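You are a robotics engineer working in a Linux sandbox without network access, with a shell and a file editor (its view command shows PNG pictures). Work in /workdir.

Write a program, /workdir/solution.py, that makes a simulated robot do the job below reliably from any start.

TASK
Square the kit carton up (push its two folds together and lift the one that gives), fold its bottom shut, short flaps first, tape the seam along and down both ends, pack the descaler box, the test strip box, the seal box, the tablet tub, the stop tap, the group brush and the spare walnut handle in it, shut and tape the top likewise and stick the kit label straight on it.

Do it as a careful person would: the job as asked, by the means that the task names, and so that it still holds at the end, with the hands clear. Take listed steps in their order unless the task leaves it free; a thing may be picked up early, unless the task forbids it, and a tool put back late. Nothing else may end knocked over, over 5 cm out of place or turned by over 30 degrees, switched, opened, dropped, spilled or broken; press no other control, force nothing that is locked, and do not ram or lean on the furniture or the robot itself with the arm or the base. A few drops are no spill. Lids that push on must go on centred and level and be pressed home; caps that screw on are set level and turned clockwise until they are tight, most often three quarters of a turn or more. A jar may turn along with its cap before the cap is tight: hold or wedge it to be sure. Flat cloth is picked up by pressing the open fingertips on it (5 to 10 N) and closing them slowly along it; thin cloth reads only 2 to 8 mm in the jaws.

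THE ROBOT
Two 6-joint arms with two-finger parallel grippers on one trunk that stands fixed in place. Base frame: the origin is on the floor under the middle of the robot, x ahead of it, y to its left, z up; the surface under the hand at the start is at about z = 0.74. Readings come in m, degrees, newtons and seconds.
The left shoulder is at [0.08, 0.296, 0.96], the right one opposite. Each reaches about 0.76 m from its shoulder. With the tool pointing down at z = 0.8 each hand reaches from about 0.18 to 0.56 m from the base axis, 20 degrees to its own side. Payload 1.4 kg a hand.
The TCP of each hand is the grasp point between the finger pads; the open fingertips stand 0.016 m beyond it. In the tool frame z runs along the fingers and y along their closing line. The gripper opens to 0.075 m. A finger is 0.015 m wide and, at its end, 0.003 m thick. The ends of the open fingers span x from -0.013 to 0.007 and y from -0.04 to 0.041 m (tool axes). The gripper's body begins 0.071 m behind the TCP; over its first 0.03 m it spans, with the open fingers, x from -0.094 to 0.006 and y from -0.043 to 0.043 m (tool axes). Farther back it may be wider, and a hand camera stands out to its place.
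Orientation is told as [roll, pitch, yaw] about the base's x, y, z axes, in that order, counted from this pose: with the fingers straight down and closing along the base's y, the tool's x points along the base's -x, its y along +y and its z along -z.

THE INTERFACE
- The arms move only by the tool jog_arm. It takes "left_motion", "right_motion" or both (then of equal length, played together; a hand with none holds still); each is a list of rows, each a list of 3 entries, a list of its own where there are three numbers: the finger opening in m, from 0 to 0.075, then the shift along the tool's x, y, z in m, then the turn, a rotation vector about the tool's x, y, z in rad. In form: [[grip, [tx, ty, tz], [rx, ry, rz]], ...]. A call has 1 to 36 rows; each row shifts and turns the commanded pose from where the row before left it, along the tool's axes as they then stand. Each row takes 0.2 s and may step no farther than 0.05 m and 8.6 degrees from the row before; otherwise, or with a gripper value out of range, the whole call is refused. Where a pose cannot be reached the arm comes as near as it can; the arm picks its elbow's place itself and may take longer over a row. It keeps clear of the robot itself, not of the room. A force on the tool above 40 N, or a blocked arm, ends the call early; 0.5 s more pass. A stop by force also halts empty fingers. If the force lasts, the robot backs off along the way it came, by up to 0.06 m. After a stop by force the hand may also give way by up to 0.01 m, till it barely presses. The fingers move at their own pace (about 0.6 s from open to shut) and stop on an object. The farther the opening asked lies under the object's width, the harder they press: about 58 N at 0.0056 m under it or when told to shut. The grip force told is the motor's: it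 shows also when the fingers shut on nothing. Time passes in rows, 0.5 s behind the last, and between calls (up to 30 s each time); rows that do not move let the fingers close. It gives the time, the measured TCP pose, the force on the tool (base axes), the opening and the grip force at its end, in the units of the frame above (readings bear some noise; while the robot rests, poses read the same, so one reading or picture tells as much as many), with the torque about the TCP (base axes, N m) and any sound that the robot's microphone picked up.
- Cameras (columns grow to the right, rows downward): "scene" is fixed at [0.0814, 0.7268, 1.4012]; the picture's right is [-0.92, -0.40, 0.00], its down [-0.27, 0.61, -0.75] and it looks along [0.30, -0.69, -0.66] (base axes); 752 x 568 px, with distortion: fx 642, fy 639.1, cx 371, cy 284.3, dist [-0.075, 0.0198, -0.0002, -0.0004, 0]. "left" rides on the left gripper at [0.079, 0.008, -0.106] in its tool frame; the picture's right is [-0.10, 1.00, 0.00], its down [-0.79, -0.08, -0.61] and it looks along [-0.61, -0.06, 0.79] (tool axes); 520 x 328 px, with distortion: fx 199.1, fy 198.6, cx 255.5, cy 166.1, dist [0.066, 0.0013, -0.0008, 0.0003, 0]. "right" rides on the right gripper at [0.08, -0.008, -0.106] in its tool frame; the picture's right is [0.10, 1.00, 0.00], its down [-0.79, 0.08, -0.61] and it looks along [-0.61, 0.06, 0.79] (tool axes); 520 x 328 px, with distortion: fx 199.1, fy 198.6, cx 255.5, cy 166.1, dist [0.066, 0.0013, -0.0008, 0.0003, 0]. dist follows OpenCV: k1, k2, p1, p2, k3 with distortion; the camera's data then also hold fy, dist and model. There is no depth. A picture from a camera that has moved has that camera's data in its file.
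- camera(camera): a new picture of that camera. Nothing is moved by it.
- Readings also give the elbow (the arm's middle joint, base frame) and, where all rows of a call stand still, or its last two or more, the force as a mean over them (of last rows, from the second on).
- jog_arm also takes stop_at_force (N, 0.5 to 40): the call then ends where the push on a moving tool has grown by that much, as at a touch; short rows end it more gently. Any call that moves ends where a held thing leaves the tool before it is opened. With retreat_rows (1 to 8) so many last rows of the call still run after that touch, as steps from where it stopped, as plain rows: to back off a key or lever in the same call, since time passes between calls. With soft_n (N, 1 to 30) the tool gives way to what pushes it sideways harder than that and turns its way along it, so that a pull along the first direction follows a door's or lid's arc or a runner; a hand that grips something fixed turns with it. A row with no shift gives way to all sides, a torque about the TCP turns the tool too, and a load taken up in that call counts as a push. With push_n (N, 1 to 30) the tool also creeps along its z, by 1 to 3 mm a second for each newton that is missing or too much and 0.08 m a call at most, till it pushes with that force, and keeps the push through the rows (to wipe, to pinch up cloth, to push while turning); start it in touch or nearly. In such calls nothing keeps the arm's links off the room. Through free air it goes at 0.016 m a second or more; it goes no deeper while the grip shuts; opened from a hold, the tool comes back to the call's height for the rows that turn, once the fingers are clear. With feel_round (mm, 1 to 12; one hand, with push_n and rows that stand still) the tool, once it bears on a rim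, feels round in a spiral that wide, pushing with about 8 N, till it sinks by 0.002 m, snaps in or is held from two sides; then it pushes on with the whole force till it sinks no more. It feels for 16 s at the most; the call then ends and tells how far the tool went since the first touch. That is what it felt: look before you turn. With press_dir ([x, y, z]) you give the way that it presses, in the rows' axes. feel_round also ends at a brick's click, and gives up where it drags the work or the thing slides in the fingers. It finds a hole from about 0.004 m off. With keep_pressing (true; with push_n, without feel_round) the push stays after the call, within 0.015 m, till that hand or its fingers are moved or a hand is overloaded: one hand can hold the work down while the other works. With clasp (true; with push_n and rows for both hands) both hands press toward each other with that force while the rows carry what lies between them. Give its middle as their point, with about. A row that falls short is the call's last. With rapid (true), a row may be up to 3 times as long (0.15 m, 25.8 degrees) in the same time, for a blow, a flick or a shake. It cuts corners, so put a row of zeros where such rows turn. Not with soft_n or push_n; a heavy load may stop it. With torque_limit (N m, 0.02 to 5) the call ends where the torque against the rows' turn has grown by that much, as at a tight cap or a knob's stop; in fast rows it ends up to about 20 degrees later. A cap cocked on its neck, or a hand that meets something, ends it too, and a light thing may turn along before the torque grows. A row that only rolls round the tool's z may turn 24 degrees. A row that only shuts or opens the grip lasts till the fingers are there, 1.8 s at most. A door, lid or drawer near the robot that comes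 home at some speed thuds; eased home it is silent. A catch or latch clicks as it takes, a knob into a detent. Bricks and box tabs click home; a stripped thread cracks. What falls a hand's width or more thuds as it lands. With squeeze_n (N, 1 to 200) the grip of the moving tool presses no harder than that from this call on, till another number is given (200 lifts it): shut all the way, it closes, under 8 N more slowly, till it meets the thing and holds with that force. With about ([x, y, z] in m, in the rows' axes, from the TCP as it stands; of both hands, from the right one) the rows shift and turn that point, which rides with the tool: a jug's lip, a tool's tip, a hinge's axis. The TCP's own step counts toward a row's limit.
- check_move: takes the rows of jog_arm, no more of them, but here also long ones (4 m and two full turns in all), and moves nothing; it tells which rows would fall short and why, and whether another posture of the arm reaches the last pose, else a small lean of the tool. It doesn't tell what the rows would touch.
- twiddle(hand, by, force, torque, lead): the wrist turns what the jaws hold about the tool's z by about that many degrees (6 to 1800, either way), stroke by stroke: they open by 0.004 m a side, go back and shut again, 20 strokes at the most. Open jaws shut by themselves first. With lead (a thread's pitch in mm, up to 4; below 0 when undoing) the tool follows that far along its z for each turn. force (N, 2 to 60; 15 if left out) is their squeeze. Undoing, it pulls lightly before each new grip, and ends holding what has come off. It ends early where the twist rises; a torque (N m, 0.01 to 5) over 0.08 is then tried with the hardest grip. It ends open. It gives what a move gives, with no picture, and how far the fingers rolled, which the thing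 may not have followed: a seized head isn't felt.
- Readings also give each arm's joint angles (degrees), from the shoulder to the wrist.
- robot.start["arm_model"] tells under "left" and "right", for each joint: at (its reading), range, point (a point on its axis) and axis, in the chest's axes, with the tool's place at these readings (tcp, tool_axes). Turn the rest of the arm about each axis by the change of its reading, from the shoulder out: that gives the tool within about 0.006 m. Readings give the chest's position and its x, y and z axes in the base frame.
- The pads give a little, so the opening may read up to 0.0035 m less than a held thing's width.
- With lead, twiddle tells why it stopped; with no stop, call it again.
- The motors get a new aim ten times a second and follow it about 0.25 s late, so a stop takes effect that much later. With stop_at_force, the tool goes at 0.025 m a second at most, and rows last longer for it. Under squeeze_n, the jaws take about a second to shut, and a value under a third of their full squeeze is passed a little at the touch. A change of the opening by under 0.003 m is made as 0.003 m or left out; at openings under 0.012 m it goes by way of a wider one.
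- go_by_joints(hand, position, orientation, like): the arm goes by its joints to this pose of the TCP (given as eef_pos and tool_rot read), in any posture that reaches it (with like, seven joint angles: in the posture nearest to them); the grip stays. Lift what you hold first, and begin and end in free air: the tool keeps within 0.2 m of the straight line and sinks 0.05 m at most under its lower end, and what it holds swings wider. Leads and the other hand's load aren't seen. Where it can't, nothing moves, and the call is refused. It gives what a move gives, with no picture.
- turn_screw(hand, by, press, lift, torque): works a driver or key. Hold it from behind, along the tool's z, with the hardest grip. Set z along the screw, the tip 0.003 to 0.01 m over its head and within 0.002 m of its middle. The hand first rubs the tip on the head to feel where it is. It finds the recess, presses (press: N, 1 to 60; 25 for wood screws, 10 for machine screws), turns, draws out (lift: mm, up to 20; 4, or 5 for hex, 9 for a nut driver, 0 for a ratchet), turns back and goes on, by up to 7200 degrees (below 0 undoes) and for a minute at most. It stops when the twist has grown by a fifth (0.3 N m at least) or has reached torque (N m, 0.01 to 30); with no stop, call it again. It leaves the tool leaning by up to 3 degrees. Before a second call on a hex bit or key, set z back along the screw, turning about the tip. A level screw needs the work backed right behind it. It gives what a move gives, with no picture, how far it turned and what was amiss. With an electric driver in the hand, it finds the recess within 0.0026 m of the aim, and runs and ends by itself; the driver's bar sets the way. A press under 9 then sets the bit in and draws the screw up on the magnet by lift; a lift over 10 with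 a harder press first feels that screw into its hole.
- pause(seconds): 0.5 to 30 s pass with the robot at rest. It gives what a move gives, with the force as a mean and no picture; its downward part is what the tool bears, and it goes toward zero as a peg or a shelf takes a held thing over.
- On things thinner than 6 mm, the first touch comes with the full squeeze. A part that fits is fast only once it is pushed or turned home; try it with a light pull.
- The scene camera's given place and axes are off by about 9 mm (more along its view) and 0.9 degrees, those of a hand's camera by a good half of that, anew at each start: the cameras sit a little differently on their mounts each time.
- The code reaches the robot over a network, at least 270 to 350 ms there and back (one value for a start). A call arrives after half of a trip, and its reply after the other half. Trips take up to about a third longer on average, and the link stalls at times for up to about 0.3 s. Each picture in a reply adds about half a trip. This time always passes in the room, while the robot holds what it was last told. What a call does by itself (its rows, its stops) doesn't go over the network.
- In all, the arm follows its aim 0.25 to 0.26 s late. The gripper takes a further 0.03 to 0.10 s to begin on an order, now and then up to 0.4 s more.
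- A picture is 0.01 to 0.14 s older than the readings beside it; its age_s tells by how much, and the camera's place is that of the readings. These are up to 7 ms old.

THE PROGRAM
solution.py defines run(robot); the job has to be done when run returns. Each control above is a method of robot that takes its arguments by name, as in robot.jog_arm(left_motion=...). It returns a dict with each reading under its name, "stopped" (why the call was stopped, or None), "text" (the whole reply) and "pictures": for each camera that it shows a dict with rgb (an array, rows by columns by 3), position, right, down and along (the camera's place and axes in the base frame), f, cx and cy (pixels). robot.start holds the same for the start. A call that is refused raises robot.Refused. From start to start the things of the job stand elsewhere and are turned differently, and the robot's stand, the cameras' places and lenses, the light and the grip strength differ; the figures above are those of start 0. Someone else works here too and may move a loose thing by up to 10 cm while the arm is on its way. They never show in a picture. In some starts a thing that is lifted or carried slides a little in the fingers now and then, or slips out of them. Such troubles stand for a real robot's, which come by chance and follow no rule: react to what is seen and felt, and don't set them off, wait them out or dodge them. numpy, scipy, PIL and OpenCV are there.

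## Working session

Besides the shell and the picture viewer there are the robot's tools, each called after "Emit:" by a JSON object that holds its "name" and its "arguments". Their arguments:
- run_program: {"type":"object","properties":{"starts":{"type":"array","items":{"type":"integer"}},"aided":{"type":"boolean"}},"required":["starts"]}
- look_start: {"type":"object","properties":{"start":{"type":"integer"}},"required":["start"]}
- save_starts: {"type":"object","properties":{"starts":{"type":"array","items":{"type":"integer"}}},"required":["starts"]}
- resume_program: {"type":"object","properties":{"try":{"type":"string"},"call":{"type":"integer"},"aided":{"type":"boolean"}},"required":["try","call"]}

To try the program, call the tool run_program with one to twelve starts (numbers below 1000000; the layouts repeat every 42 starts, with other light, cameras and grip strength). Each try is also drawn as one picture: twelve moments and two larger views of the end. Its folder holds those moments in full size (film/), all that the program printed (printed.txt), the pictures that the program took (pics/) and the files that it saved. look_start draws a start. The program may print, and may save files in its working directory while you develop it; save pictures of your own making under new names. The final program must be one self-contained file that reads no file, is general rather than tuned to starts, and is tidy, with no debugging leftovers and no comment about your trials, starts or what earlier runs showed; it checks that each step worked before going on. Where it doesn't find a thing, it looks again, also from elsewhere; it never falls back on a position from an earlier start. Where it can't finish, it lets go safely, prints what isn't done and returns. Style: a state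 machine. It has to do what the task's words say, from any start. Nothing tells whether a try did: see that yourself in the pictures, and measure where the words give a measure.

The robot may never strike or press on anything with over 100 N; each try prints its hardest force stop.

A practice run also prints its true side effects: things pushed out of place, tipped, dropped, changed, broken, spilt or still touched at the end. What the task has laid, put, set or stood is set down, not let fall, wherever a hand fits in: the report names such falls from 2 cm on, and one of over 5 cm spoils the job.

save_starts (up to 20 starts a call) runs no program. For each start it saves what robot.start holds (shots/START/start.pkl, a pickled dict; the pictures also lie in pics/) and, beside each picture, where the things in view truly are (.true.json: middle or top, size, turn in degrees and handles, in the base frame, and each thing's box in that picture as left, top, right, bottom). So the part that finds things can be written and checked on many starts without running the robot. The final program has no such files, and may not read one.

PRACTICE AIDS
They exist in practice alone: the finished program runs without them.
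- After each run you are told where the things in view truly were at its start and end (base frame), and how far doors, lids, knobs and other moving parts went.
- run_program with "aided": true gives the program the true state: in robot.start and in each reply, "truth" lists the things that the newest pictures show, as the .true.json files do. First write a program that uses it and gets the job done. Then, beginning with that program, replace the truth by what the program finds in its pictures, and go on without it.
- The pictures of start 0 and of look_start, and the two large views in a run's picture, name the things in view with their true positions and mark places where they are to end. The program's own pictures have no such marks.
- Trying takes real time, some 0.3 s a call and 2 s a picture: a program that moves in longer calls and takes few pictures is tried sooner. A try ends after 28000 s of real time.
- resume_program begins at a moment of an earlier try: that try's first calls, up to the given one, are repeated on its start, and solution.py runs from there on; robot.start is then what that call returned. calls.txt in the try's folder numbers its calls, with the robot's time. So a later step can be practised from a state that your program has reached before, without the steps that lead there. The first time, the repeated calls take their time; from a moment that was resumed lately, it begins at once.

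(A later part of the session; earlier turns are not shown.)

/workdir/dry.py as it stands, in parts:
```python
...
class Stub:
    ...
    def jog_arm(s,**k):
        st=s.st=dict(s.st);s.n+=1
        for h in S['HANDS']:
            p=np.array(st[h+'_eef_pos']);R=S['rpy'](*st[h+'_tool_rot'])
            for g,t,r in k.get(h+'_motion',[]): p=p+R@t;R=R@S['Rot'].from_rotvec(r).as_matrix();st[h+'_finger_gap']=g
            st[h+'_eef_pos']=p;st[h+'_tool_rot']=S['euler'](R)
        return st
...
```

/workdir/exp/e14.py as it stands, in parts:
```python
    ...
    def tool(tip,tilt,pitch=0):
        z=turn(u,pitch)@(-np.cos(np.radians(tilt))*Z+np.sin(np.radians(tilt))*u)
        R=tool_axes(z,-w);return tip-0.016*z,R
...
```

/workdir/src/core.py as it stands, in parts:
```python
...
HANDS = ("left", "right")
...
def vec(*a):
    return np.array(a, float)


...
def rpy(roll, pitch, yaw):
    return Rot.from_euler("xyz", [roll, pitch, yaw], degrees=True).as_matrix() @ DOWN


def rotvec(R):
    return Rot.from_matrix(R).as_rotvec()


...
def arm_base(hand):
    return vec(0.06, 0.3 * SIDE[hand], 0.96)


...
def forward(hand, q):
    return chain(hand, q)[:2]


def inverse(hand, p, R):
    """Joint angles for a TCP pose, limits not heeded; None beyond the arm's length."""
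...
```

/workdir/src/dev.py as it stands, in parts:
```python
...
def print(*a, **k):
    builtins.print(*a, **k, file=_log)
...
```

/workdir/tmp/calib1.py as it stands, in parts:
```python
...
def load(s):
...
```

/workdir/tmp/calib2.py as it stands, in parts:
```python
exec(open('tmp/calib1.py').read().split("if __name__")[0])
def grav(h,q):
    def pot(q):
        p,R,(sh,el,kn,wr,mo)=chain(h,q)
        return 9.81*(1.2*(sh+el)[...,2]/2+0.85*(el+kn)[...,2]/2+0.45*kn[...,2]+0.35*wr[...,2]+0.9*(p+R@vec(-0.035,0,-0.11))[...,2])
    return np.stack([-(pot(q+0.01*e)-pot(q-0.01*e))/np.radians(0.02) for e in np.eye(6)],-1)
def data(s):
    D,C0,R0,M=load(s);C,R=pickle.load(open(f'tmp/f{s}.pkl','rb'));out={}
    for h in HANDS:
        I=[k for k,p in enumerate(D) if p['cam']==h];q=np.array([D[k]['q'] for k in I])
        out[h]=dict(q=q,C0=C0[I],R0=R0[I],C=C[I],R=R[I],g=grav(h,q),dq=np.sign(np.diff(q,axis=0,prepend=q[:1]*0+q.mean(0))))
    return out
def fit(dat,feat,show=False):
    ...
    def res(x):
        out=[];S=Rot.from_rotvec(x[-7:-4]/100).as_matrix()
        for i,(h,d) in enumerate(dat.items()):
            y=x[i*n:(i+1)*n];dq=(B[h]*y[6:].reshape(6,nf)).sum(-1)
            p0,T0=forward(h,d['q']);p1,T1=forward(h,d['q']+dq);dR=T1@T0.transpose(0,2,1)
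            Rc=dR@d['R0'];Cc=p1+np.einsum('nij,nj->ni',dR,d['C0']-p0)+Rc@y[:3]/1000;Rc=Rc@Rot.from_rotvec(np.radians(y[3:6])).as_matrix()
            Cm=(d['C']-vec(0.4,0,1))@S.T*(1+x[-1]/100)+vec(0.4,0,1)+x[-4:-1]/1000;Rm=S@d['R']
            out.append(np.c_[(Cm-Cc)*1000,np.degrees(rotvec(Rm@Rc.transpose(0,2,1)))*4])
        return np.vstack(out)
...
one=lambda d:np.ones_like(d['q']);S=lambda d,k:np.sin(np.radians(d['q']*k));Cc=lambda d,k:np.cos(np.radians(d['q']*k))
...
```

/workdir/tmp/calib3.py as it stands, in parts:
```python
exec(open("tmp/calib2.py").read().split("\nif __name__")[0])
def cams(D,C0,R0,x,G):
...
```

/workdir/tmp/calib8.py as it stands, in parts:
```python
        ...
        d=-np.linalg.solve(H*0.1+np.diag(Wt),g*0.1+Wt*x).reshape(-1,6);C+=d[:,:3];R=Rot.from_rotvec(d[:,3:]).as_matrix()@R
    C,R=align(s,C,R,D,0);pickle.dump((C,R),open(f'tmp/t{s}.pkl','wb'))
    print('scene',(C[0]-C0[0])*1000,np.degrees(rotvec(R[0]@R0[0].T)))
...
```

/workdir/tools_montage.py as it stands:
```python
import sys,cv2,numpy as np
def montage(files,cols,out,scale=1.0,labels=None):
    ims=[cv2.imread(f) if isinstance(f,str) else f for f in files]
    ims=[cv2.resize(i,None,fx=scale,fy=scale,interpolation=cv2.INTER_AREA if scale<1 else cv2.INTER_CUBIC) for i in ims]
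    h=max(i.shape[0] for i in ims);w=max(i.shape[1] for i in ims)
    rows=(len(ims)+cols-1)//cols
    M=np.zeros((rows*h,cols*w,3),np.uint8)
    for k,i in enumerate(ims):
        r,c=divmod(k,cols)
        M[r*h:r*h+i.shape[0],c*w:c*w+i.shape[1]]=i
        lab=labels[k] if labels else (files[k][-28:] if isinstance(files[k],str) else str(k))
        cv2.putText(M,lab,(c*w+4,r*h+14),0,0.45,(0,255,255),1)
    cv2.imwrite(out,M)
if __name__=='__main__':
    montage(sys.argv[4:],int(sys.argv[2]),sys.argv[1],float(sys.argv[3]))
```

```bash
cd /workdir; cat > tmp/calib9.py <<'E'
exec(open("tmp/calib2.py").read().split("\nif __name__")[0].replace("tmp/f{s}","tmp/t{s}"))
def fit(d,h,feat,base,show=False):
    B=feat(d);nf=B.shape[-1];n=6*nf+12
    def res(y):
        dq=(B*y[12:].reshape(6,nf)).sum(-1)
        p0,T0=forward(h,d['q']);p1,T1=forward(h,d['q']+dq);dR=T1@T0.transpose(0,2,1)
        Rc=dR@d['R0'];Cc=p1+np.einsum('nij,nj->ni',dR,d['C0']-p0)+Rc@y[:3]/1000;Rc=Rc@Rot.from_rotvec(np.radians(y[3:6])).as_matrix()
        S=Rot.from_rotvec(np.radians(y[9:12])*base).as_matrix();Cc=(Cc-arm_base(h))@S.T+arm_base(h)+y[6:9]/1000*base;Rc=S@Rc
        return np.c_[(d['C']-Cc)*1000,np.degrees(rotvec(d['R']@Rc.transpose(0,2,1)))*4]
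    r=least_squares(lambda x:np.r_[res(x).ravel(),x*0.1],np.zeros(n),loss='soft_l1',f_scale=2);e=res(r.x)
    k=np.sqrt(e.size/(e.size-len(r.x)+6*(1-base)))
    print(f' {np.sqrt((e[:,:3]**2).sum(1).mean())*k:.1f} {np.sqrt((e[:,3:]**2).sum(1).mean())/4*k:.2f}',end=' |')
    if show: print(r.x[:12],*r.x[12:].reshape(6,nf).T,sep='\n    ')
DD=[data(s) for s in (14,8,3)]
FE=dict(const=lambda d:[one(d)],grav=lambda d:[one(d),d['g']],lin=lambda d:[one(d),d['q']/60],h1=lambda d:[one(d),S(d,1),Cc(d,1)],gd=lambda d:[one(d),d['g'],d['dq']],gl=lambda d:[one(d),d['g'],d['q']/60],gh1=lambda d:[one(d),d['g'],S(d,1),Cc(d,1)],gh2=lambda d:[one(d),d['g'],S(d,2),Cc(d,2)])
for base in(0,1):
  for name,f in FE.items():
    print(base,name,end=':\t')
    for dat in DD:
        for h in HANDS: fit(dat[h],h,lambda d:np.stack(f(d),-1),base)
    print()
for dat in DD:
    for h in HANDS: fit(dat[h],h,lambda d:np.stack(FE['grav'](d),-1),1,True)
E
python3 tmp/calib9.py
```

```text
0 const:	 4.2 0.50 | 7.2 0.53 | 2.8 0.49 | 2.0 0.37 | 2.5 0.44 | 6.9 0.57 |
0 grav:	 4.2 0.49 | 6.5 0.65 | 2.5 0.45 | 1.9 0.39 | 2.3 0.44 | 6.1 0.64 |
0 lin:	 4.2 0.48 | 5.9 0.74 | 2.6 0.42 | 1.9 0.34 | 2.5 0.44 | 5.4 0.63 |
0 h1:	 4.1 0.52 | 5.7 0.80 | 2.5 0.43 | 1.9 0.33 | 2.4 0.44 | 5.4 0.67 |
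0 gd:	 4.0 0.49 | 6.4 0.68 | 2.4 0.46 | 1.8 0.37 | 2.2 0.45 | 6.2 0.64 |
0 gl:	 4.1 0.47 | 5.8 0.76 | 2.6 0.41 | 1.8 0.36 | 2.2 0.45 | 5.3 0.64 |
0 gh1:	 4.0 0.49 | 5.6 0.84 | 2.5 0.44 | 1.8 0.35 | 2.3 0.46 | 5.3 0.65 |
0 gh2:	 4.0 0.51 | 5.9 0.79 | 2.5 0.44 | 1.7 0.35 | 2.2 0.45 | 5.3 0.66 |
1 const:	 1.2 0.29 | 1.3 0.26 | 1.3 0.23 | 1.3 0.25 | 1.3 0.24 | 1.2 0.27 |
1 grav:	 0.9 0.13 | 1.2 0.14 | 1.0 0.16 | 1.0 0.17 | 0.9 0.15 | 0.9 0.16 |
1 lin:	 1.0 0.15 | 1.2 0.16 | 1.0 0.16 | 1.0 0.17 | 1.0 0.17 | 0.9 0.16 |
1 h1:	 1.0 0.15 | 1.2 0.16 | 1.0 0.16 | 0.9 0.17 | 1.0 0.16 | 0.9 0.16 |
1 gd:	 0.7 0.11 | 1.2 0.13 | 0.7 0.12 | 0.8 0.13 | 0.8 0.12 | 0.7 0.13 |
1 gl:	 0.9 0.13 | 1.2 0.14 | 1.0 0.15 | 1.0 0.16 | 0.9 0.15 | 0.9 0.15 |
1 gh1:	 0.9 0.13 | 1.2 0.15 | 1.0 0.15 | 0.9 0.15 | 0.9 0.14 | 0.9 0.16 |
1 gh2:	 0.9 0.13 | 1.2 0.15 | 1.0 0.15 | 0.9 0.16 | 0.9 0.14 | 0.9 0.16 |
 0.9 0.13 |[-1.98  3.19 -1.5  -0.49 -0.51  0.87  9.2   3.85 -1.39  0.48 -1.2   0.09]
    [-0.09 -0.    0.83  2.   -1.34  3.67]
    [0.   0.05 0.   0.34 1.46 0.77]
 1.2 0.14 |[ 2.28 -4.38 -6.65  0.07  0.16  0.21 18.76  1.94 -8.59  0.33 -0.84 -0.25]
    [-0.25 -0.01  0.04  5.19 -1.12 -2.88]
    [-0.    0.04  0.03  0.34  1.1   0.13]
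 1.0 0.16 |[ -2.62  -0.99 -10.09  -0.02   0.19   0.43  -0.82   1.24  -0.17   0.13  -1.21  -0.17]
    [ 0.17  0.4   0.36 -0.2   0.9   4.1 ]
    [ 0.    0.06 -0.04  0.53  0.88  0.59]
 1.0 0.17 |[-2.79 -0.36 -2.93 -0.18  1.62 -1.01  3.36  0.84 -3.58  0.18 -1.16 -0.08]
    [-0.08  0.3  -0.07  1.09 -0.68 -2.55]
    [-0.    0.06  0.03  0.25  1.18  0.93]
 0.9 0.15 |[-1.64  2.81  5.51 -0.36 -0.7   1.14  5.1   3.1   2.51  0.25 -1.06  0.3 ]
    [-0.3   0.22  0.58  0.76 -2.11  4.13]
    [0.   0.06 0.02 0.39 0.92 0.77]
 0.9 0.16 |[  2.44  -3.82  -4.86  -0.34   1.77  -1.07 -14.93   1.75   1.07   0.09  -0.83  -0.2 ]
    [-0.21 -0.06  0.11 -3.48  0.15  4.4 ]
    [0.   0.06 0.03 0.27 0.99 1.59]
```

```bash
cd /workdir
cat > tmp/fr.py <<'E'
exec(open("tmp/calib2.py").read().split("\nif __name__")[0])
def recs(f):
    f=open(f,'rb');o=[]
    while 1:
        try:o.append(pickle.load(f))
        except EOFError:return o
for s in(14,8,3):
    Rr=recs(f'runs/068_start{s}/rec.pkl')
    for h in HANDS:
        q=np.array([inverse(h,vec(*r[h+'_eef_pos']),rpy(*r[h+'_tool_rot'])) for r in Rr]);c=np.array([inverse(h,*r['aim'][h][:2]) for r in Rr])
        d=np.diff(c,axis=0,prepend=c[:1]);ok=np.abs(d).max(1)>1;q,c,d=q[ok],c[ok],d[ok];g=grav(h,q);e=q-c;o=[]
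        for j in range(6):
            A=np.c_[np.ones(len(q)),g[:,j],np.tanh(d[:,j]/1)];x=np.linalg.lstsq(A,e[:,j],rcond=None)[0];o.append(np.r_[x,e[:,j].std(),np.median(np.abs(e[:,j]-A@x))*1.48])
        print(s,h,len(q));print(np.array(o).T)
print(np.c_[d[:,1],g[:,1],e[:,1],d[:,2],g[:,2],e[:,2],d[:,3],g[:,3],e[:,3]])
E
python3 tmp/fr.py
```

```text
14 left 27
[[-0.   -0.25  0.02 -0.22  0.06  0.11]
 [ 0.    0.01  0.03  0.19  0.26  0.05]
 [-0.12 -0.32 -0.26 -0.25 -0.18 -0.19]
 [ 0.18  0.33  0.39  0.4   0.26  0.24]
 [ 0.09  0.11  0.29  0.27  0.22  0.1 ]]
14 right 28
[[ 0.1  -0.16  0.22  0.45  0.08 -0.02]
 [ 0.    0.01 -0.02 -0.5   0.08 -0.31]
 [-0.1  -0.28 -0.34 -0.52 -0.17 -0.26]
 [ 0.15  0.34  0.52  0.77  0.26  0.37]
 [ 0.09  0.21  0.34  0.5   0.19  0.22]]
8 left 27
[[-0.06 -0.04  2.05 -0.28 -0.08 -0.06]
 [ 0.    0.01 -0.34  0.39 -0.34 -1.54]
 [-0.09 -0.38 -0.22 -0.33 -0.28 -0.23]
 [ 0.22  0.46  0.45  0.51  0.33  0.29]
 [ 0.14  0.26  0.34  0.26  0.2   0.18]]
8 right 28
[[ 0.    0.02 -1.4   0.19  0.1  -0.02]
 [ 0.   -0.01  0.25 -0.05 -0.75 -0.35]
 [-0.15 -0.27 -0.24 -0.28 -0.33 -0.21]
 [ 0.27  0.36  0.46  0.48  0.39  0.38]
 [ 0.13  0.27  0.3   0.37  0.2   0.2 ]]
3 left 27
[[-0.06 -0.18 -0.83 -0.04 -0.09  0.03]
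 [ 0.    0.02  0.18 -0.15  0.52  0.52]
 [-0.11 -0.32 -0.2  -0.37 -0.23 -0.17]
 [ 0.2   0.42  0.41  0.49  0.35  0.29]
 [ 0.17  0.24  0.22  0.29  0.24  0.23]]
3 right 28
[[ 0.08  0.06  0.6   0.09  0.06  0.03]
 [ 0.    0.   -0.11 -0.24 -0.23  1.7 ]
 [-0.08 -0.29 -0.15 -0.39 -0.32 -0.19]
 [ 0.25  0.37  0.41  0.45  0.38  0.29]
 [ 0.18  0.26  0.51  0.25  0.26  0.21]]
[[-18.13   4.18   0.34   4.54   5.14   0.29  12.54  -0.07  -0.56]
 [-13.6    3.     0.18   8.77   5.86  -0.18 -31.46   0.75   0.22]
 [ 26.41   6.33  -0.22 -16.66   5.55   0.14  12.67   0.3   -0.38]
 [ 13.69   8.74  -0.38 -12.23   6.08   0.49 -32.08   0.83   0.14]
 [ -0.85   8.29   0.05  14.85   5.69  -0.01   1.57   0.54  -0.04]
 [-12.27   6.53   0.35 -12.33   5.58   0.11  29.34   0.45  -0.18]
 [ 21.19   9.37  -0.46 -18.36   5.66   0.51  -1.99   0.49   0.23]
 [-11.53   8.14   0.28  22.32   5.86  -0.3  -13.44   0.6    0.24]
 [ -1.32   8.12   0.12  -4.13   6.04  -0.48  -6.65   0.8    0.57]
 [-14.55   5.87   0.84   1.85   5.74  -0.67  14.04   0.72  -0.15]
 [-18.02   3.1    0.19   3.41   5.59  -0.05  -5.27   1.13  -0.09]
 [ -0.05   3.7   -0.1   23.81   6.23  -0.23 -18.07   1.03   0.36]
 [ 19.46   6.03  -0.37  13.29   5.87  -0.23 -35.97   1.06   0.25]
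 [ -2.56   5.51   0.84  11.79   5.55  -0.73 -16.01   1.18   0.21]
 [-43.96   0.66   0.55   6.75   6.38   0.15  42.06   1.13  -1.16]
 [ 12.49   1.87  -0.17   3.62   6.28  -0.16 -24.72   1.14   0.4 ]
 [ -5.34   0.08   0.46 -48.69   5.04   0.28  68.91   1.06  -0.56]
 [ 47.32   7.17  -0.09 -22.79   5.85  -0.22 -12.11   0.82   0.87]
 [ -3.67   7.1    0.36  19.96   6.24  -0.27 -27.71   0.98   0.3 ]
 [ 11.75   8.54  -0.06   4.58   6.1   -0.67 -15.58   1.02   0.36]
 [ 17.72  10.89  -0.52 -30.4    6.24   0.73  12.23   0.99  -0.46]
 [  6.02  11.51  -0.46   2.1    6.19   0.4   -7.43   1.03  -0.32]
 [-10.12   9.74   0.55 -18.83   5.46   0.08  54.57   0.44  -0.19]
 [ -0.12   9.62  -0.15   2.14   5.44   0.6    5.82   0.37  -0.47]
 [-23.14   6.21   0.06   6.91   5.08   0.24   0.12   0.61  -0.68]
 [ 35.59  11.01   0.   -17.06   5.4   -0.17  -6.43   0.29   0.1 ]
 [  4.1   12.12   0.44   3.01   6.06  -0.86 -34.95   0.84   0.76]
 [-54.63   4.15   0.19  52.31   5.13  -0.34  48.57  -0.06  -0.19]]
```

```bash
cd /workdir; python3 - <<'E'
import pickle,json,numpy as np
for s in range(20):
    st=pickle.load(open(f'shots/{s}/start.pkl','rb'));T={t['name']:t for t in json.load(open(f'shots/{s}/pics/000_scene.true.json'))['things']}
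    print(s,st['chest position'],st['chest axes'][0],st['left_eef_pos'],st['right_eef_pos'],[t['foot_top_z'][0] for t in T.values() if 'foot_top_z' in t][:2],np.round(st['pictures']['scene']['position'],2),st['pictures']['left']['f'],st['pictures']['left']['rgb'].shape[:2])
E
cat lay.py | head -30
```

```text
0 [-0.0, 0.0001, 0.9599] [1.0, -0.0004, 0.0] [0.3734, 0.2232, 0.958] [0.3085, -0.1278, 1.0114] [0.74, 0.74] [0.08 0.73 1.4 ] 199.1 (328, 520)
1 [0.0, 0.0001, 0.9599] [1.0, -0.0004, 0.0] [0.336, 0.2094, 0.9801] [0.3212, -0.0934, 0.9581] [0.74, 0.74] [-0.2   0.85  1.59] 199.1 (328, 520)
2 [0.0001, -0.0001, 0.96] [1.0, -0.0004, 0.0] [0.3243, 0.2295, 0.9579] [0.3175, -0.1094, 0.9581] [0.74, 0.74] [-0.4   0.77  2.12] 199.1 (328, 520)
3 [-0.0, -0.0, 0.9599] [1.0, -0.0004, 0.0] [0.3228, 0.0824, 0.9588] [0.3234, -0.2206, 0.9584] [0.74, 0.74] [-0.37 -0.97  2.14] 199.1 (328, 520)
4 [-0.0001, 0.0001, 0.9601] [1.0, -0.0004, 0.0] [0.2391, 0.4881, 0.9575] [0.3169, -0.1041, 0.9784] [0.74, 0.74] [0.32 0.77 1.48] 199.1 (328, 520)
5 [-0.0, 0.0, 0.9599] [1.0, -0.0004, 0.0] [0.2561, 0.4717, 1.0134] [0.3119, -0.1194, 0.9578] [0.74, 0.74] [-0.25 -1.09  1.91] 199.1 (328, 520)
6 [-0.0001, -0.0001, 0.9601] [1.0, -0.0004, 0.0] [0.2273, 0.4996, 1.0201] [0.2886, -0.4209, 0.9881] [0.74, 0.74] [0.34 0.62 1.7 ] 199.1 (328, 520)
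7 [0.0, 0.0, 0.9599] [1.0, -0.0004, 0.0] [0.3492, 0.1847, 0.9584] [0.3156, -0.1082, 0.9578] [0.74, 0.74] [0.14 0.8  1.35] 199.1 (328, 520)
8 [0.0, 0.0001, 0.96] [1.0, -0.0004, 0.0] [0.285, 0.1768, 1.0273] [0.2651, -0.0707, 1.0122] [0.74, 0.74] [0.06 0.65 1.46] 199.1 (328, 520)
9 [0.0001, -0.0001, 0.96] [1.0, -0.0004, 0.0] [0.2526, 0.4724, 0.9823] [0.3143, -0.1039, 0.9582] [0.74, 0.74] [ 0.05 -0.63  1.4 ] 199.1 (328, 520)
10 [-0.0, -0.0001, 0.9601] [1.0, -0.0004, 0.0] [0.3192, 0.1033, 0.985] [0.3526, -0.1789, 0.9577] [0.74, 0.74] [0.15 0.72 1.34] 199.1 (328, 520)
11 [-0.0001, 0.0002, 0.96] [1.0, -0.0004, 0.0] [0.218, 0.5054, 1.0034] [0.2735, -0.0202, 0.9586] [0.74, 0.74] [0.27 0.68 1.62] 199.1 (328, 520)
12 [0.0002, 0.0001, 0.96] [1.0, -0.0004, 0.0] [0.3693, 0.3056, 0.9589] [0.2684, -0.0536, 0.9951] [0.74, 0.74] [0.1  0.77 1.38] 199.1 (328, 520)
13 [0.0001, -0.0001, 0.96] [1.0, -0.0004, 0.0] [0.2772, 0.5761, 0.9594] [0.3239, -0.0864, 0.9578] [0.74, 0.74] [0.19 0.65 1.64] 199.1 (328, 520)
14 [0.0, -0.0, 0.9598] [1.0, -0.0004, 0.0] [0.302, 0.1423, 1.0199] [0.2585, -0.0922, 1.0044] [0.74, 0.74] [ 0.21 -0.48  1.55] 199.1 (328, 520)
15 [-0.0, 0.0002, 0.9599] [1.0, -0.0004, 0.0] [0.2984, 0.1494, 1.0092] [0.3075, -0.1194, 0.9943] [0.74, 0.74] [ 0.07 -0.58  1.43] 199.1 (328, 520)
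16 [0.0001, -0.0001, 0.9599] [1.0, -0.0004, 0.0] [0.3548, 0.1743, 0.958] [0.2672, -0.0601, 0.9856] [0.74, 0.74] [ 0.14 -0.58  1.5 ] 199.1 (328, 520)
17 [-0.0001, -0.0001, 0.9601] [1.0, -0.0004, 0.0] [0.3222, 0.0958, 0.9579] [0.3253, -0.2244, 0.9853] [0.74, 0.74] [0.2  0.56 1.46] 199.1 (328, 520)
18 [-0.0, -0.0, 0.9601] [1.0, 0.0, 0.0] [0.2258, 0.5034, 0.9883] [0.2698, -0.0381, 0.9891] [0.74, 0.74] [ 0.08 -1.2   1.88] 199.1 (328, 520)
19 [0.0, 0.0001, 0.9601] [1.0, -0.0004, 0.0] [0.3241, 0.2286, 0.9586] [0.2618, -0.0735, 1.0132] [0.74, 0.74] [-0.12  1.32  1.79] 199.1 (328, 520)
import json,glob,numpy as np
def things(s):
    T={}
    for f in glob.glob(f'/workdir/shots/{s}/pics/*.true.json'):
        for t in json.load(open(f))['things']: T[t['name']]=t
    return T
ITEMS=['descaler box','test strip box','seal box','tablet tub','stop tap','group brush','spare walnut handle']
if __name__=='__main__':
    import cv2
    ims=[]
    for s in range(20):
        T=things(s);im=np.full((330,400,3),255,np.uint8)
        px=lambda p:(int(200-p[1]*330),int(325-p[0]*330))
        def rect(c,a,b,yaw,col,th=-1):
            u=np.array([np.cos(np.radians(yaw)),np.sin(np.radians(yaw))]);v=np.array([-u[1],u[0]]);c=np.array(c[:2])
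            P=np.array([px(c+i*a/2*u+j*b/2*v) for i,j in((1,1),(1,-1),(-1,-1),(-1,1))])
            cv2.fillPoly(im,[P],col) if th<0 else cv2.polylines(im,[P],True,col,th)
        for x in np.arange(0,1,.1): cv2.line(im,px((x,-.6)),px((x,.6)),(230,230,230))
        for y in np.arange(-.6,.61,.1): cv2.line(im,px((0,y)),px((1,y)),(230,230,230))
        rect((0.03,0),0.26,0.9,0,(90,90,90))
        if 'kit carton' in T:
            t=T['kit carton'];y=t['yaw'];u=np.array([np.cos(np.radians(y)),np.sin(np.radians(y))])
            rect(np.array(t['centre'][:2])+0.085*u,0.41,0.274,y,(120,170,210))
        for n,col in zip(ITEMS+['kit label','blue tape gun'],[(0,130,0),(0,120,255),(0,220,220),(255,80,0),(0,0,255),(0,0,0),(30,50,130),(180,180,180),(200,120,60)]):
            if n in T: t=T[n];rect(t['centre'],t['size'][0],t['size'][1],t['yaw'],col)
        cv2.putText(im,str(s),(5,20),0,.7,(0,0,0),2);ims.append(im)
    cv2.imwrite('/workdir/tmp/lay.png',np.vstack([np.hstack(ims[i:i+5]) for i in range(0,20,5)]))
```

```bash
cd /workdir; python3 tools_montage.py tmp/out.png 5 0.42 $(for s in $(seq 0 19); do echo shots/$s/pics/000_scene.png; done)
```

```text
(no output)
```

View /workdir/tmp/out.png

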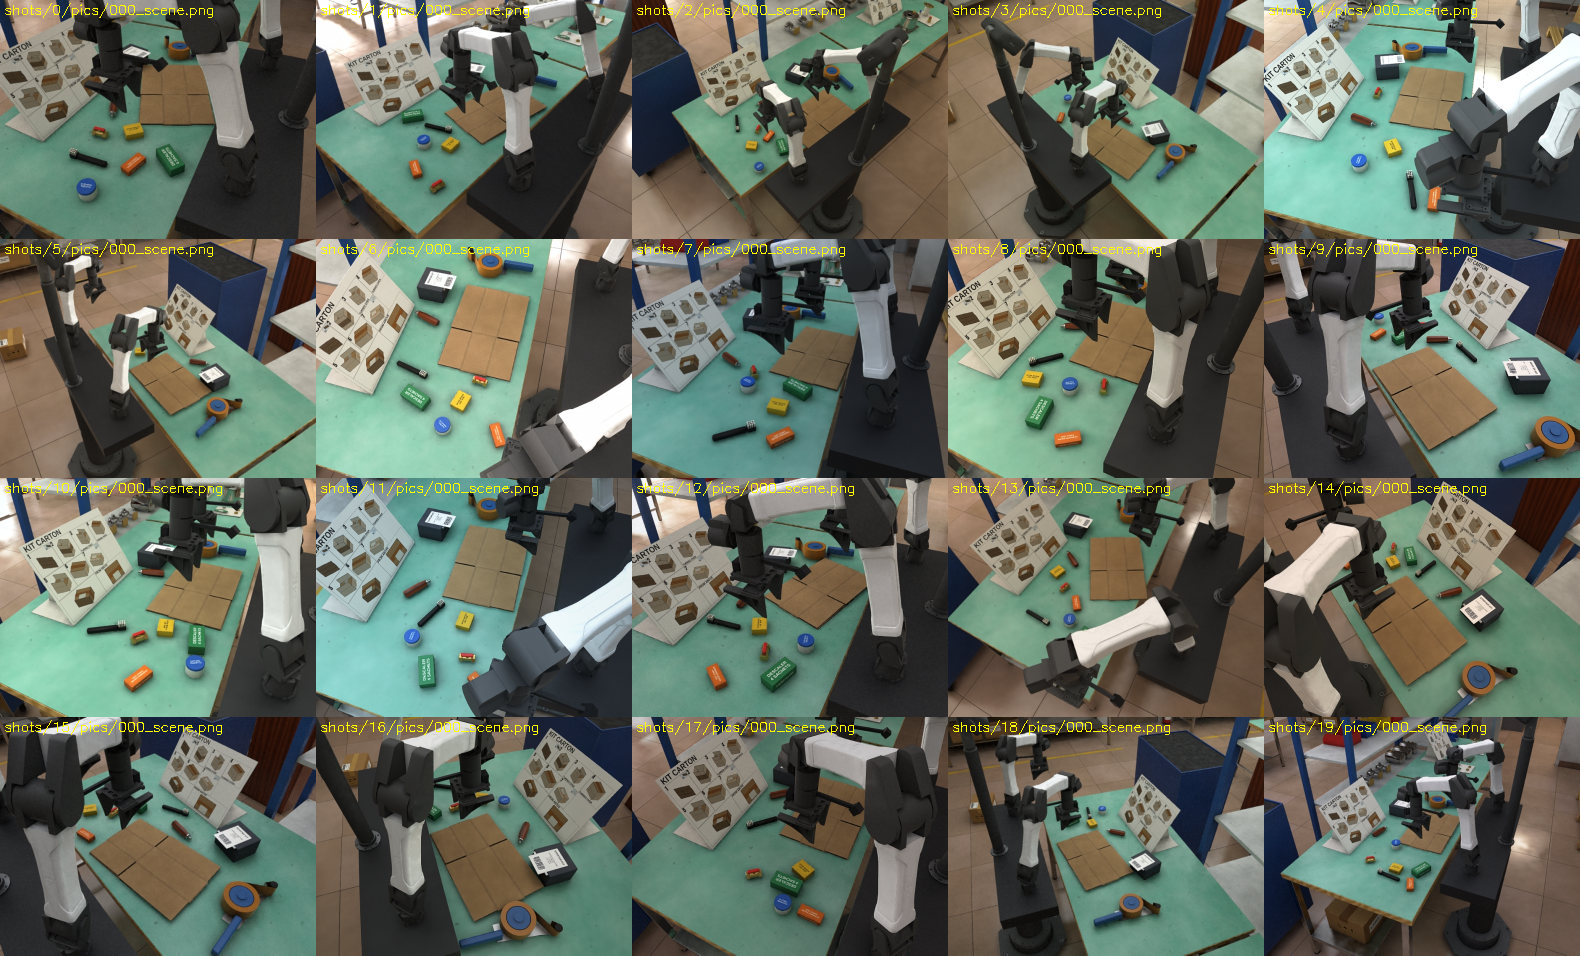

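```bash
cd /workdir; mkdir -p old && cp -r src old/src_v1 && cp dry.py old/ && cat dry.py | head -40
cat > src/core.py <<'E'
import re
from dataclasses import dataclass, replace

import cv2
import numpy as np
from scipy import sparse
from scipy.optimize import least_squares
from scipy.spatial.transform import Rotation as Rot

# ---------------------------------------------------------------- geometry

X, Y, Z = np.eye(3)
DOWN = np.diag([-1.0, 1.0, -1.0])
HANDS = ("left", "right")
SIDE = {"left": 1.0, "right": -1.0}
OTHER = {"left": "right", "right": "left"}
TABLE = 0.74
FINGERTIP = 0.016
OPEN = 0.075


class Trouble(Exception):
    """A step did not work."""


def vec(*a):
    return np.array(a, float)


def norm(v, **options):
    return np.linalg.norm(v, axis=-1, **options)


def unit(v):
    return np.asarray(v, float) / norm(v, keepdims=True)


def sin(degrees):
    return np.sin(np.radians(degrees))


def cos(degrees):
    return np.cos(np.radians(degrees))


def turn(axis, degrees):
    return Rot.from_rotvec(unit(axis) * np.radians(degrees)).as_matrix()


def rotvec(R):
    return Rot.from_matrix(R).as_rotvec()


def angle_between(Ra, Rb):
    return np.degrees(norm(rotvec(Ra.T @ Rb)))


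def wrap(degrees, period=360.0):
    return (degrees + period / 2) % period - period / 2


def heading(degrees):
    return vec(cos(degrees), sin(degrees), 0)


def bearing(v):
    return np.degrees(np.arctan2(v[1], v[0]))


def on_table(p, height=0.0):
    return vec(p[0], p[1], TABLE + height)


def tool_axes(z, x):
    """Tool frame with the fingers along z and its x as near to the given x as can be."""
    z = unit(z)
    x = unit(x - np.dot(x, z) * z)
    return np.column_stack([x, np.cross(z, x), z])


@dataclass(frozen=True, eq=False)
class Pose:
    """A place and axes for the TCP, with the finger opening (None: as it is) and the wrench that the
    hand is to exert there (force, and torque about the TCP)."""
    p: np.ndarray
    R: np.ndarray
    grip: float = None
    wrench: np.ndarray = 0.0

    def __add__(self, shift):
        return replace(self, p=self.p + shift)

    def ahead(self, distance):
        return self + distance * self.R[:, 2]

    def opened(self, gap):
        return replace(self, grip=gap)

    def pushing(self, force, at=None):
        at = self.tip if at is None else at
        return replace(self, wrench=self.wrench + np.r_[force, np.cross(at - self.p, force)])

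    def slack(self):
        return Pose(self.p, self.R)

    @property
    def tip(self):
        return self.p + FINGERTIP * self.R[:, 2]


def tip_at(tip, R):
    return Pose(tip - FINGERTIP * R[:, 2], R)


def line(a, b, step=0.03, turn_step=7.0, count=None):
    """Poses from a (left out) to b on a straight line."""
    rv = rotvec(a.R.T @ b.R)
    n = count or int(np.ceil(max(norm(b.p - a.p) / step, np.degrees(norm(rv)) / turn_step, 1)))
    return [Pose(a.p + k * (b.p - a.p), a.R @ Rot.from_rotvec(k * rv).as_matrix(), b.grip,
                 a.wrench + k * (b.wrench - a.wrench)) for k in np.arange(1, n + 1) / n]


# ---------------------------------------------------------------- arm kinematics

UPPER, FORE, FORE_BEND, LINK = 0.264, np.hypot(0.245, 0.06), np.arctan2(0.06, 0.245), 0.0743
WRIST_TO_TCP = vec(0.044, 0, 0.166)
LOW, HIGH = vec(-148, -88, 24, -88, 2, -118), vec(173, 118, 175, 88, 178, 118)
STIFFNESS = np.radians(vec(80, 80, 80, 10, 10, 10))     # of the motors, N m per degree
GIVE = vec(0, 0.055, 0.02, 0.35, 1.05, 0.8)             # behind the motors, degrees per N m
FRICTION = vec(0.11, 0.31, 0.25, 0.35, 0.25, 0.2)       # degrees that a joint stays behind


class Arm:
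    """Kinematics of an arm as drawn. Joint angles are in degrees, one set or rows of them."""

    def __init__(self, hand):
        self.side = SIDE[hand]
        self.base = vec(0.06, 0.3 * self.side, 0.96)

    def chain(self, q):
        """The TCP's place and axes, and a point on each joint's axis with that axis."""
        s = self.side
        a = np.radians(q).T[..., None]
        out = np.cos(a[0]) * X - s * np.sin(a[0]) * Y
        normal = s * np.sin(a[0]) * X + np.cos(a[0]) * Y
        way = lambda t: np.sin(t) * out + np.cos(t) * Z
        shoulder = self.base + 0.02 * out
        elbow = shoulder + UPPER * way(a[1])
        knuckle = elbow + FORE * way(a[1] + a[2] - FORE_BEND)
        pitch = a[1] + a[2] + a[3]
        link, x0 = way(pitch), way(pitch + np.pi / 2)
        wrist = knuckle + LINK * link
        swing = s * (a[4] - np.pi / 2)
        z = np.cos(swing) * link + np.sin(swing) * normal
        y0 = np.cos(swing) * normal - np.sin(swing) * link
        x = np.cos(a[5]) * x0 - s * np.sin(a[5]) * y0
        y = np.cos(a[5]) * y0 + s * np.sin(a[5]) * x0
        R = np.stack([x, y, z], -1)
        points = np.stack([self.base + 0 * out, shoulder, elbow, knuckle, wrist, wrist], -2)
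        axes = np.stack([0 * out - s * Z, normal, normal, normal, -s * x0, -s * z], -2)
        return wrist + R @ WRIST_TO_TCP, R, points, axes

    def forward(self, q):
        return Pose(*self.chain(q)[:2])

    def inverse(self, pose):
        """Joint angles for a pose, limits not heeded; None beyond the arm's length."""
        s, R = self.side, pose.R
        w = pose.p - R @ WRIST_TO_TCP - self.base
        out = heading(bearing(w))
        z = R[:, 2]
        swing = np.arcsin(np.clip(z[1] * out[0] - z[0] * out[1], -1, 1))
        pitch = np.arctan2(z @ out, z[2]) % (2 * np.pi)
        r = w @ out - 0.02 - LINK * np.sin(pitch)
        h = w[2] - LINK * np.cos(pitch)
        c = (r * r + h * h - UPPER ** 2 - FORE ** 2) / (2 * UPPER * FORE)
        if abs(c) > 1:
            return None
        bend = np.arccos(c)
        lift = np.arctan2(r, h) - np.arctan2(FORE * np.sin(bend), UPPER + FORE * np.cos(bend))
        elbow = bend + FORE_BEND
        x0 = np.cos(pitch) * out - np.sin(pitch) * Z
        roll = np.arctan2(s * (R[:, 1] @ x0), R[:, 0] @ x0)
        return vec(-s * bearing(w), np.degrees(lift), np.degrees(elbow), wrap(np.degrees(pitch - lift - elbow)),
                   90 + s * np.degrees(swing), np.degrees(roll))

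    def jacobian(self, q):
        """Shift of the TCP and turn of the tool per radian, a row for each joint."""
        p, _, points, axes = self.chain(q)
        return np.hstack([np.cross(axes, p - points), axes])

    def weight(self, q):
        """The torque of the arm's own weight on each joint."""
        p, R, points, axes = Arm.chain(self, q)
        middles = np.stack([points[..., 1:3, :].mean(-2), points[..., 2:4, :].mean(-2), points[..., 3, :],
                            points[..., 4, :], p + R @ vec(-0.035, 0, -0.11)], -2)
        borne = np.triu(np.ones((6, 6)))[:, 1:] * vec(11.8, 8.3, 4.4, 3.4, 8.8)
        levers = borne @ middles - borne.sum(1)[:, None] * points
        return axes[..., 1] * levers[..., 0] - axes[..., 0] * levers[..., 1]


class TrueArm(Arm):
    """The arm as it really moves for given motor angles: its joints are offset and sag, its foot is shifted."""

    def __init__(self, hand, offset=0.0, shift=0.0):
        super().__init__(hand)
        self.base = self.base + shift
        self.offset = offset

    def chain(self, q):
        return super().chain(q + self.offset + GIVE * self.weight(q))

    def inverse(self, pose):
        q = super().inverse(pose)
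        return None if q is None else q - self.offset - GIVE * self.weight(q - self.offset)

    def reach(self, pose):
        """Degrees left to the nearest joint limit or to the stretched arm; below 0 when out of reach."""
        q = self.inverse(pose)
        return -50.0 if q is None else min((q - LOW).min(), (HIGH - q).min())

    def solve(self, pose):
        """Motor angles for the pose or for the nearest one allowed; the place counts more than the turn."""
        q, inward = self.inverse(pose), pose
        if q is not None and (q > LOW + 1).all() and (q < HIGH - 1).all():
            return q
        while q is None:
            inward = inward + 0.02 * unit(self.base - inward.p + pose.R @ WRIST_TO_TCP)
            q = self.inverse(inward)

        def miss(q):
            got = self.forward(q)
            return np.r_[(got.p - pose.p) * 10, rotvec(got.R @ pose.R.T)]
        return least_squares(miss, np.clip(q, LOW + 1.01, HIGH - 1.01), bounds=(LOW + 1, HIGH - 1), xtol=1e-5).x


E
cat > src/plan.py <<'E'
# ---------------------------------------------------------------- ways through free air

FINGER_BALLS = np.array([[-0.003, 0.002, 0.009, 0.008], [-0.008, 0.005, -0.008, 0.013], [-0.018, 0.007, -0.03, 0.02],
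                         [-0.02, 0.004, -0.055, 0.024], [-0.055, 0.004, -0.058, 0.024]])
HAND_BALLS = np.array([[-0.044 + x, y, -0.087, 0.03] for x in (-0.027, 0.027) for y in (-0.02, 0.02)]
                      + [[-0.044, 0, -0.125, 0.038], [0.085, 0, -0.112, 0.024], [0.045, 0, -0.122, 0.014],
                         [0.012, 0, -0.132, 0.016]])
LINK_RADII = vec(0.045, 0.045, 0.045, 0.055, 0.055, 0.05, 0.045, 0.045, 0.042, 0.042)
NO_BALLS = np.zeros((0, 4))
JOINT_LEVERS = np.radians(vec(0.4, 0.4, 0.35, 0.25, 0.2, 0.12))


def hand_balls(gap, held=NO_BALLS):
    """The hand and what it holds as balls (x, y, z, radius) in the tool's axes."""
    finger = FINGER_BALLS + [0, gap / 2, 0, 0]
    return np.vstack([finger, finger * [1, -1, 1, 1], HAND_BALLS, held])


def arm_balls(arm, q, tool):
    """Middles (one set for each row of joint angles) and radii of the balls that cover an arm."""
    p, R, points, axes = arm.chain(np.atleast_2d(q))
    shoulder, elbow, knuckle, wrist = points[:, 1:5].transpose(1, 0, 2)
    links = [shoulder + k * (elbow - shoulder) for k in (0.3, 0.53, 0.77, 1)]
    links += [elbow + k * (knuckle - elbow) for k in (0.25, 0.5, 0.75, 1)]
    links += [wrist, wrist + 0.05 * arm.side * axes[:, 4]]
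    middles = np.concatenate([np.stack(links, 1), p[:, None] + tool[:, :3] @ R.transpose(0, 2, 1)], 1)
    return middles, np.r_[LINK_RADII, tool[:, 3]]


def block(middle, yaw, size):
    """An upright obstacle that stands on the table, as its foot's middle, its axes and half its extent."""
    return on_table(middle), turn(Z, yaw), vec(size[0] / 2, size[1] / 2, size[2])


STAND = [(vec(0, 0, 0.7), np.eye(3), vec(0.16, 0.45, 0.19)), (vec(0, 0, 1.0), np.eye(3), vec(0.035, 0.035, 0.6))]


def distance_to(points, obstacle):
    middle, axes, half = obstacle
    d = np.abs((points - middle) @ axes) - half
    return norm(np.maximum(d, 0)) + np.minimum(d.max(-1), 0)


def clearance(middles, radii, blocks, balls=None):
    """For each set of balls, the least distance to the table, the blocks and the other arm's balls."""
    least = middles[..., 2] - TABLE
    for obstacle in blocks:
        least = np.minimum(least, distance_to(middles, obstacle))
    if balls is not None:
        others, sizes = balls
        squares = (middles ** 2).sum(-1)[..., None] + (others ** 2).sum(-1) - 2 * middles @ others.T
        least = np.minimum(least, (np.sqrt(np.maximum(squares, 0)) - sizes).min(-1))
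    return (least - radii).min(-1)


def joint_distance(qa, qb):
    return norm((qb - qa) * JOINT_LEVERS)


def find_way(qa, qb, room, margin=0.025):
    """Corners of a way in joint space on which room(q) keeps the margin (less near ends that do not have it)."""
    ends = room(np.array([qa, qb]))

    def shortfall(corners):
        q = np.vstack([np.linspace(a, b, int(joint_distance(a, b) / 0.015) + 2) for a, b in zip(corners, corners[1:])])
        asked = np.minimum(margin, np.minimum(ends[0] - 0.003 + 0.1 * joint_distance(q, qa),
                                              ends[1] - 0.003 + 0.1 * joint_distance(q, qb)))
        return np.maximum(asked - room(q), 0).sum()

    def cost(via):
        corners = [qa, *via, qb]
        return 200 * shortfall(corners) + sum(joint_distance(a, b) for a, b in zip(corners, corners[1:]))

    if shortfall([qa, qb]) == 0:
        return [qa, qb]
    chance = np.random.default_rng(0)
    allowed = lambda q: np.clip(q, LOW + 4, HIGH - 4)
    best = None
    for count, spread in ((1, 20), (2, 20), (2, 35), (3, 30), (3, 45), (4, 45)):
        straight = np.linspace(qa, qb, count + 2)[1:-1]
        via = min((allowed(straight + chance.normal(0, spread, 6) + chance.normal(0, spread / 2, (count, 6)))
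                   for _ in range(50)), key=cost)
        least = cost(via)
        for size in np.geomspace(15, 3, 130):
            other = allowed(via + chance.normal(0, size, via.shape) * (chance.random(via.shape) < 0.4))
            price = cost(other)
            if price < least:
                least, via = price, other
        if best is None or least < best[0]:
            best = least, [qa, *via, qb]
        if shortfall(best[1]) < 0.003:
            break
    return best[1] if shortfall(best[1]) < 0.04 else None


E
cat > src/motion.py <<'E'
# ---------------------------------------------------------------- moving the arms

class Hand:
    """What is known of one hand: where it is meant to be and what it was last told."""

    def __init__(self, name, start):
        self.name = name
        self.drawn, self.arm = Arm(name), TrueArm(name)
        self.held = NO_BALLS
        self.grip = min(OPEN, float(start[name + "_finger_gap"]))
        self.read(start)
        self.restart()

    def read(self, reply):
        rot = Rot.from_euler("xyz", reply[self.name + "_tool_rot"], degrees=True).as_matrix() @ DOWN
        self.reading = Pose(vec(*reply[self.name + "_eef_pos"]), rot)
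        self.q = self.drawn.inverse(self.reading)
        if self.q is None:
            self.q = np.delete(vec(*reply[self.name + "_joint angles"]), 2)
        self.gap = reply[self.name + "_finger_gap"]

    def restart(self):
        """Takes up from where the hand has come to rest."""
        self.command, self.wanted = self.reading, self.q
        self.bias, self.drift, self.torque = np.zeros((3, 6))
        self.aim = self.pose

    @property
    def pose(self):
        return self.arm.forward(self.q - GIVE * self.torque)

    def ask(self, pose):
        """The command that makes the soft joints come to rest at this pose, with its wrench and their friction."""
        q = self.arm.solve(pose)
        self.torque = self.arm.jacobian(q) @ (pose.wrench + np.zeros(6))
        q = q + GIVE * self.torque
        self.drift = np.clip(self.drift + (q - self.wanted) / 0.3, -1, 1)
        self.aim, self.wanted = replace(pose, grip=None), q
        q = q + self.torque / STIFFNESS + FRICTION * self.drift + self.bias
        return self.drawn.forward(np.clip(q, LOW + 0.5, HIGH - 0.5)).opened(pose.grip)

    def rows(self, commands):
        rows = []
        for to in commands:
            p, R = self.command.p, self.command.R
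            self.grip = self.grip if to.grip is None else float(to.grip)
            rows.append([self.grip, (R.T @ (to.p - p)).tolist(), rotvec(R.T @ to.R).tolist()])
            self.command = to
        return rows

    def correct(self, gain, most):
        """Asks the joints for more where they have fallen behind, up to a force of about `most`."""
        bias = self.bias + gain * (self.wanted - self.q)
        levers = norm(self.arm.jacobian(self.q)[:, :3]) + 0.03
        self.bias = bias / max(1.0, (np.abs(bias) * STIFFNESS / levers).max() / most)

    def balls(self, q=None):
        return arm_balls(self.arm, self.q if q is None else q, hand_balls(max(self.grip, self.gap), self.held))


class Rig:
    """The two arms, moved along paths of true poses."""

    def __init__(self, robot):
        self.robot = robot
        self.reply = robot.start
        self.hands = {name: Hand(name, robot.start) for name in HANDS}
        self.left, self.right = self.hands.values()
        self.blocks = {}
        self.heard = ""

    def take(self, reply):
        self.reply = reply
        self.heard += " " + str(reply.get("heard") or "")
        for hand in self.hands.values():
            hand.read(reply)
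        return reply

    def other(self, hand):
        return self.hands[OTHER[hand.name]]

    def send(self, commands, carrying, options):
        """Sends the commands of one or both hands in as many rows and calls as they take.
        Unless something is carried, a thing that leaves the fingers does not end the move."""
        while len(next(iter(commands.values()))):
            steps = {hand: [] for hand in commands}
            for together in zip(*commands.values()):
                legs = [(steps[hand][-1] if steps[hand] else hand.command, to) for hand, to in zip(commands, together)]
                count = max(len(line(*leg, 0.049, 8.5)) for leg in legs)
                for hand, leg in zip(commands, legs):
                    steps[hand] += line(*leg, count=count)
            motion = {hand.name + "_motion": hand.rows(steps[hand][:36]) for hand in commands}
            reply = self.take(self.robot.jog_arm(**motion, **options))
            stopped, done = reply["stopped"], 36
            if stopped and (carrying or "left the tool" not in stopped):
                for hand in commands:
                    hand.restart()
                raise Trouble(f"the move was stopped: {stopped}")
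            if stopped:
                done = int(re.search(r"row (\d+)", stopped).group(1))
            for hand in commands:
                if stopped or f"{hand.name} hand out of reach" in reply["text"]:
                    hand.command = hand.reading
            commands = {hand: steps[hand][done:] for hand in commands}

    def play(self, paths, carrying=False, **options):
        """Runs a path for one or both hands; the shorter one waits at its end."""
        n = max(map(len, paths.values()))
        self.send({hand: [hand.ask(pose) for pose in list(path) + [path[-1]] * (n - len(path))]
                   for hand, path in paths.items()}, carrying, options)

    def move(self, hand, *poses, step=0.03, turn_step=7.0, **options):
        """Straight lines through these poses."""
        corners = (hand.aim,) + poses
        self.play({hand: sum((line(a, b, step, turn_step) for a, b in zip(corners, poses)), [])}, **options)

    def both(self, poses, count=None, **options):
        """A straight line for each hand, at the same time."""
        count = count or max(len(line(hand.aim, pose)) for hand, pose in poses.items())
        self.play({hand: line(hand.aim, pose, count=count) for hand, pose in poses.items()}, **options)

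    def track(self, paths, chunk=2, most=12.0, **options):
        """Follows the paths in short calls, and after each makes up for what has held the hands back."""
        for k in range(0, max(map(len, paths.values())), chunk):
            self.play({hand: path[k:k + chunk] or path[-1:] for hand, path in paths.items()}, **options)
            for hand in paths:
                hand.correct(0.7, most)

    def settle(self, *hands, within=0.0015, **options):
        """Brings hands that hang free closer to their aim."""
        for _ in range(3):
            off = [hand for hand in hands if norm(hand.pose.p - hand.aim.p) > within and hand.arm.reach(hand.aim) > 1]
            if not off:
                return
            for hand in off:
                hand.correct(0.8, 4.0)
            self.play({hand: [hand.aim] for hand in off}, **options)

    def set_grip(self, hand, gap, **options):
        self.play({hand: [hand.aim.opened(gap)]}, **options)

    def room(self, hand, q, without=()):
        """The free room round an arm at these joint angles."""
        middles, radii = self.other(hand).balls()
        blocks = [obstacle for name, obstacle in self.blocks.items() if name not in without]
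        return clearance(*hand.balls(q), STAND + blocks, (middles[0], radii))

    def swing(self, hand, pose, **options):
        """Takes a hand to this pose through free air."""
        qa, qb = hand.arm.solve(hand.aim), hand.arm.solve(pose)
        corners = find_way(qa, qb, lambda q: self.room(hand, q))
        if corners is None:
            raise Trouble(f"no free way for the {hand.name} arm")
        path = []
        for a, b in zip(corners, corners[1:]):
            for n in range(1, 200):
                p, R = hand.arm.chain(np.linspace(a, b, n + 1))[:2]
                turns = np.degrees(norm(rotvec(R[1:] @ R[:-1].transpose(0, 2, 1))))
                if norm(np.diff(p, axis=0)).max() < 0.04 and turns.max() < 8:
                    break
            path += [Pose(*at, None, hand.aim.wrench if hand.held.size else 0.0) for at in zip(p[1:], R[1:])]
            path.append(path[-1])
        hand.bias = np.zeros(6)
        self.play({hand: path[:-2] + [pose]}, **options)

    def pause(self, seconds):
        self.take(self.robot.pause(seconds=seconds))


E
python3 - <<'E'
exec(open('/workdir/src/core.py').read())
import time
old={};exec(open('/workdir/old/src_v1/core.py').read(),old)
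src=open('/workdir/tmp/calib2.py').read();exec('def grav'+src.split('def grav')[1].split('def data')[0],old)
for h in HANDS:
    a=Arm(h);q=vec(20,10,80,40,60,-50);P=a.forward(q);print(a.inverse(P),np.abs(a.jacobian(q).T-old['jacobian'](h,q)).max(),a.weight(q).round(2),old['grav'](h,q).round(2),a.weight(np.array([q,q])).shape)
    t=TrueArm(h,vec(.1,.2,.3,4,-3,3),vec(.01,0,0));print(t.inverse(t.forward(q)))
t0=time.time();[t.solve(P) for _ in range(100)];print(time.time()-t0)
E
```

```text
"""dry.py runs/NNN : runs solution.py against a stub that starts at that run's last state and moves as told (reach warnings only)"""
import sys,pickle,os,numpy as np
f=open(sys.argv[1]+'/rec.pkl','rb');R=[]
while True:
    try: R.append(pickle.load(f))
    except EOFError: break
last=R[int(sys.argv[2]) if len(sys.argv)>2 else -1];T={};R=R[:[r is last for r in R].index(True)+1]
for r in R[-1:]: T.update({t['name']:t for t in r.get('truth',[])})
T.setdefault('blue tape gun',dict(name='blue tape gun',yaw=10,handles=[[0.35,-0.45,0.77]],centre=[0.44,-0.43,0.77]))
src=open('solution.py').read();os.makedirs('tmp/dry_start14',exist_ok=True);os.chdir('tmp/dry_start14')
S={};exec(src,S)
class Stub:
    Refused=RuntimeError
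    def __init__(s): s.start=s.st=dict({k:v for k,v in last.items() if k not in('aim','opt')},text='',stopped=None,truth=list(T.values()));s.n=0
    def jog_arm(s,**k):
        st=s.st=dict(s.st);s.n+=1
        for h in S['HANDS']:
            p=np.array(st[h+'_eef_pos']);R=S['rpy'](*st[h+'_tool_rot'])
            for g,t,r in k.get(h+'_motion',[]): p=p+R@t;R=R@S['Rot'].from_rotvec(r).as_matrix();st[h+'_finger_gap']=g
            st[h+'_eef_pos']=p;st[h+'_tool_rot']=S['euler'](R)
        return st
    def pause(s,**k): return s.st
    def camera(s,camera): return dict(s.st,pictures={camera:None})
r=Stub();S['run'](r);S['_log'].flush()
L=open('log.txt').read().split('\n');print(r.n,'calls');print('\n'.join(l[:200] for l in L if '!!' in l or 'Error' in l or 'File' in l or 'Trouble' in l))
[ 20.  10.  80.  40.  60. -50.] 0.00018572451177903404 [0.   7.51 6.1  1.01 0.12 0.03] [-0.    7.54  6.12  1.02  0.13  0.03] (2, 6)
[ 20.           9.99697195  80.00005233  40.00490573  59.9983016
 -49.99930419]
[ 20.  10.  80.  40.  60. -50.] 0.00018572451177903404 [0.   7.51 6.1  1.01 0.12 0.03] [-0.    7.54  6.12  1.02  0.13  0.03] (2, 6)
[ 20.           9.99697195  80.00005233  40.00490573  59.9983016
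 -49.99930419]
0.012058734893798828
```

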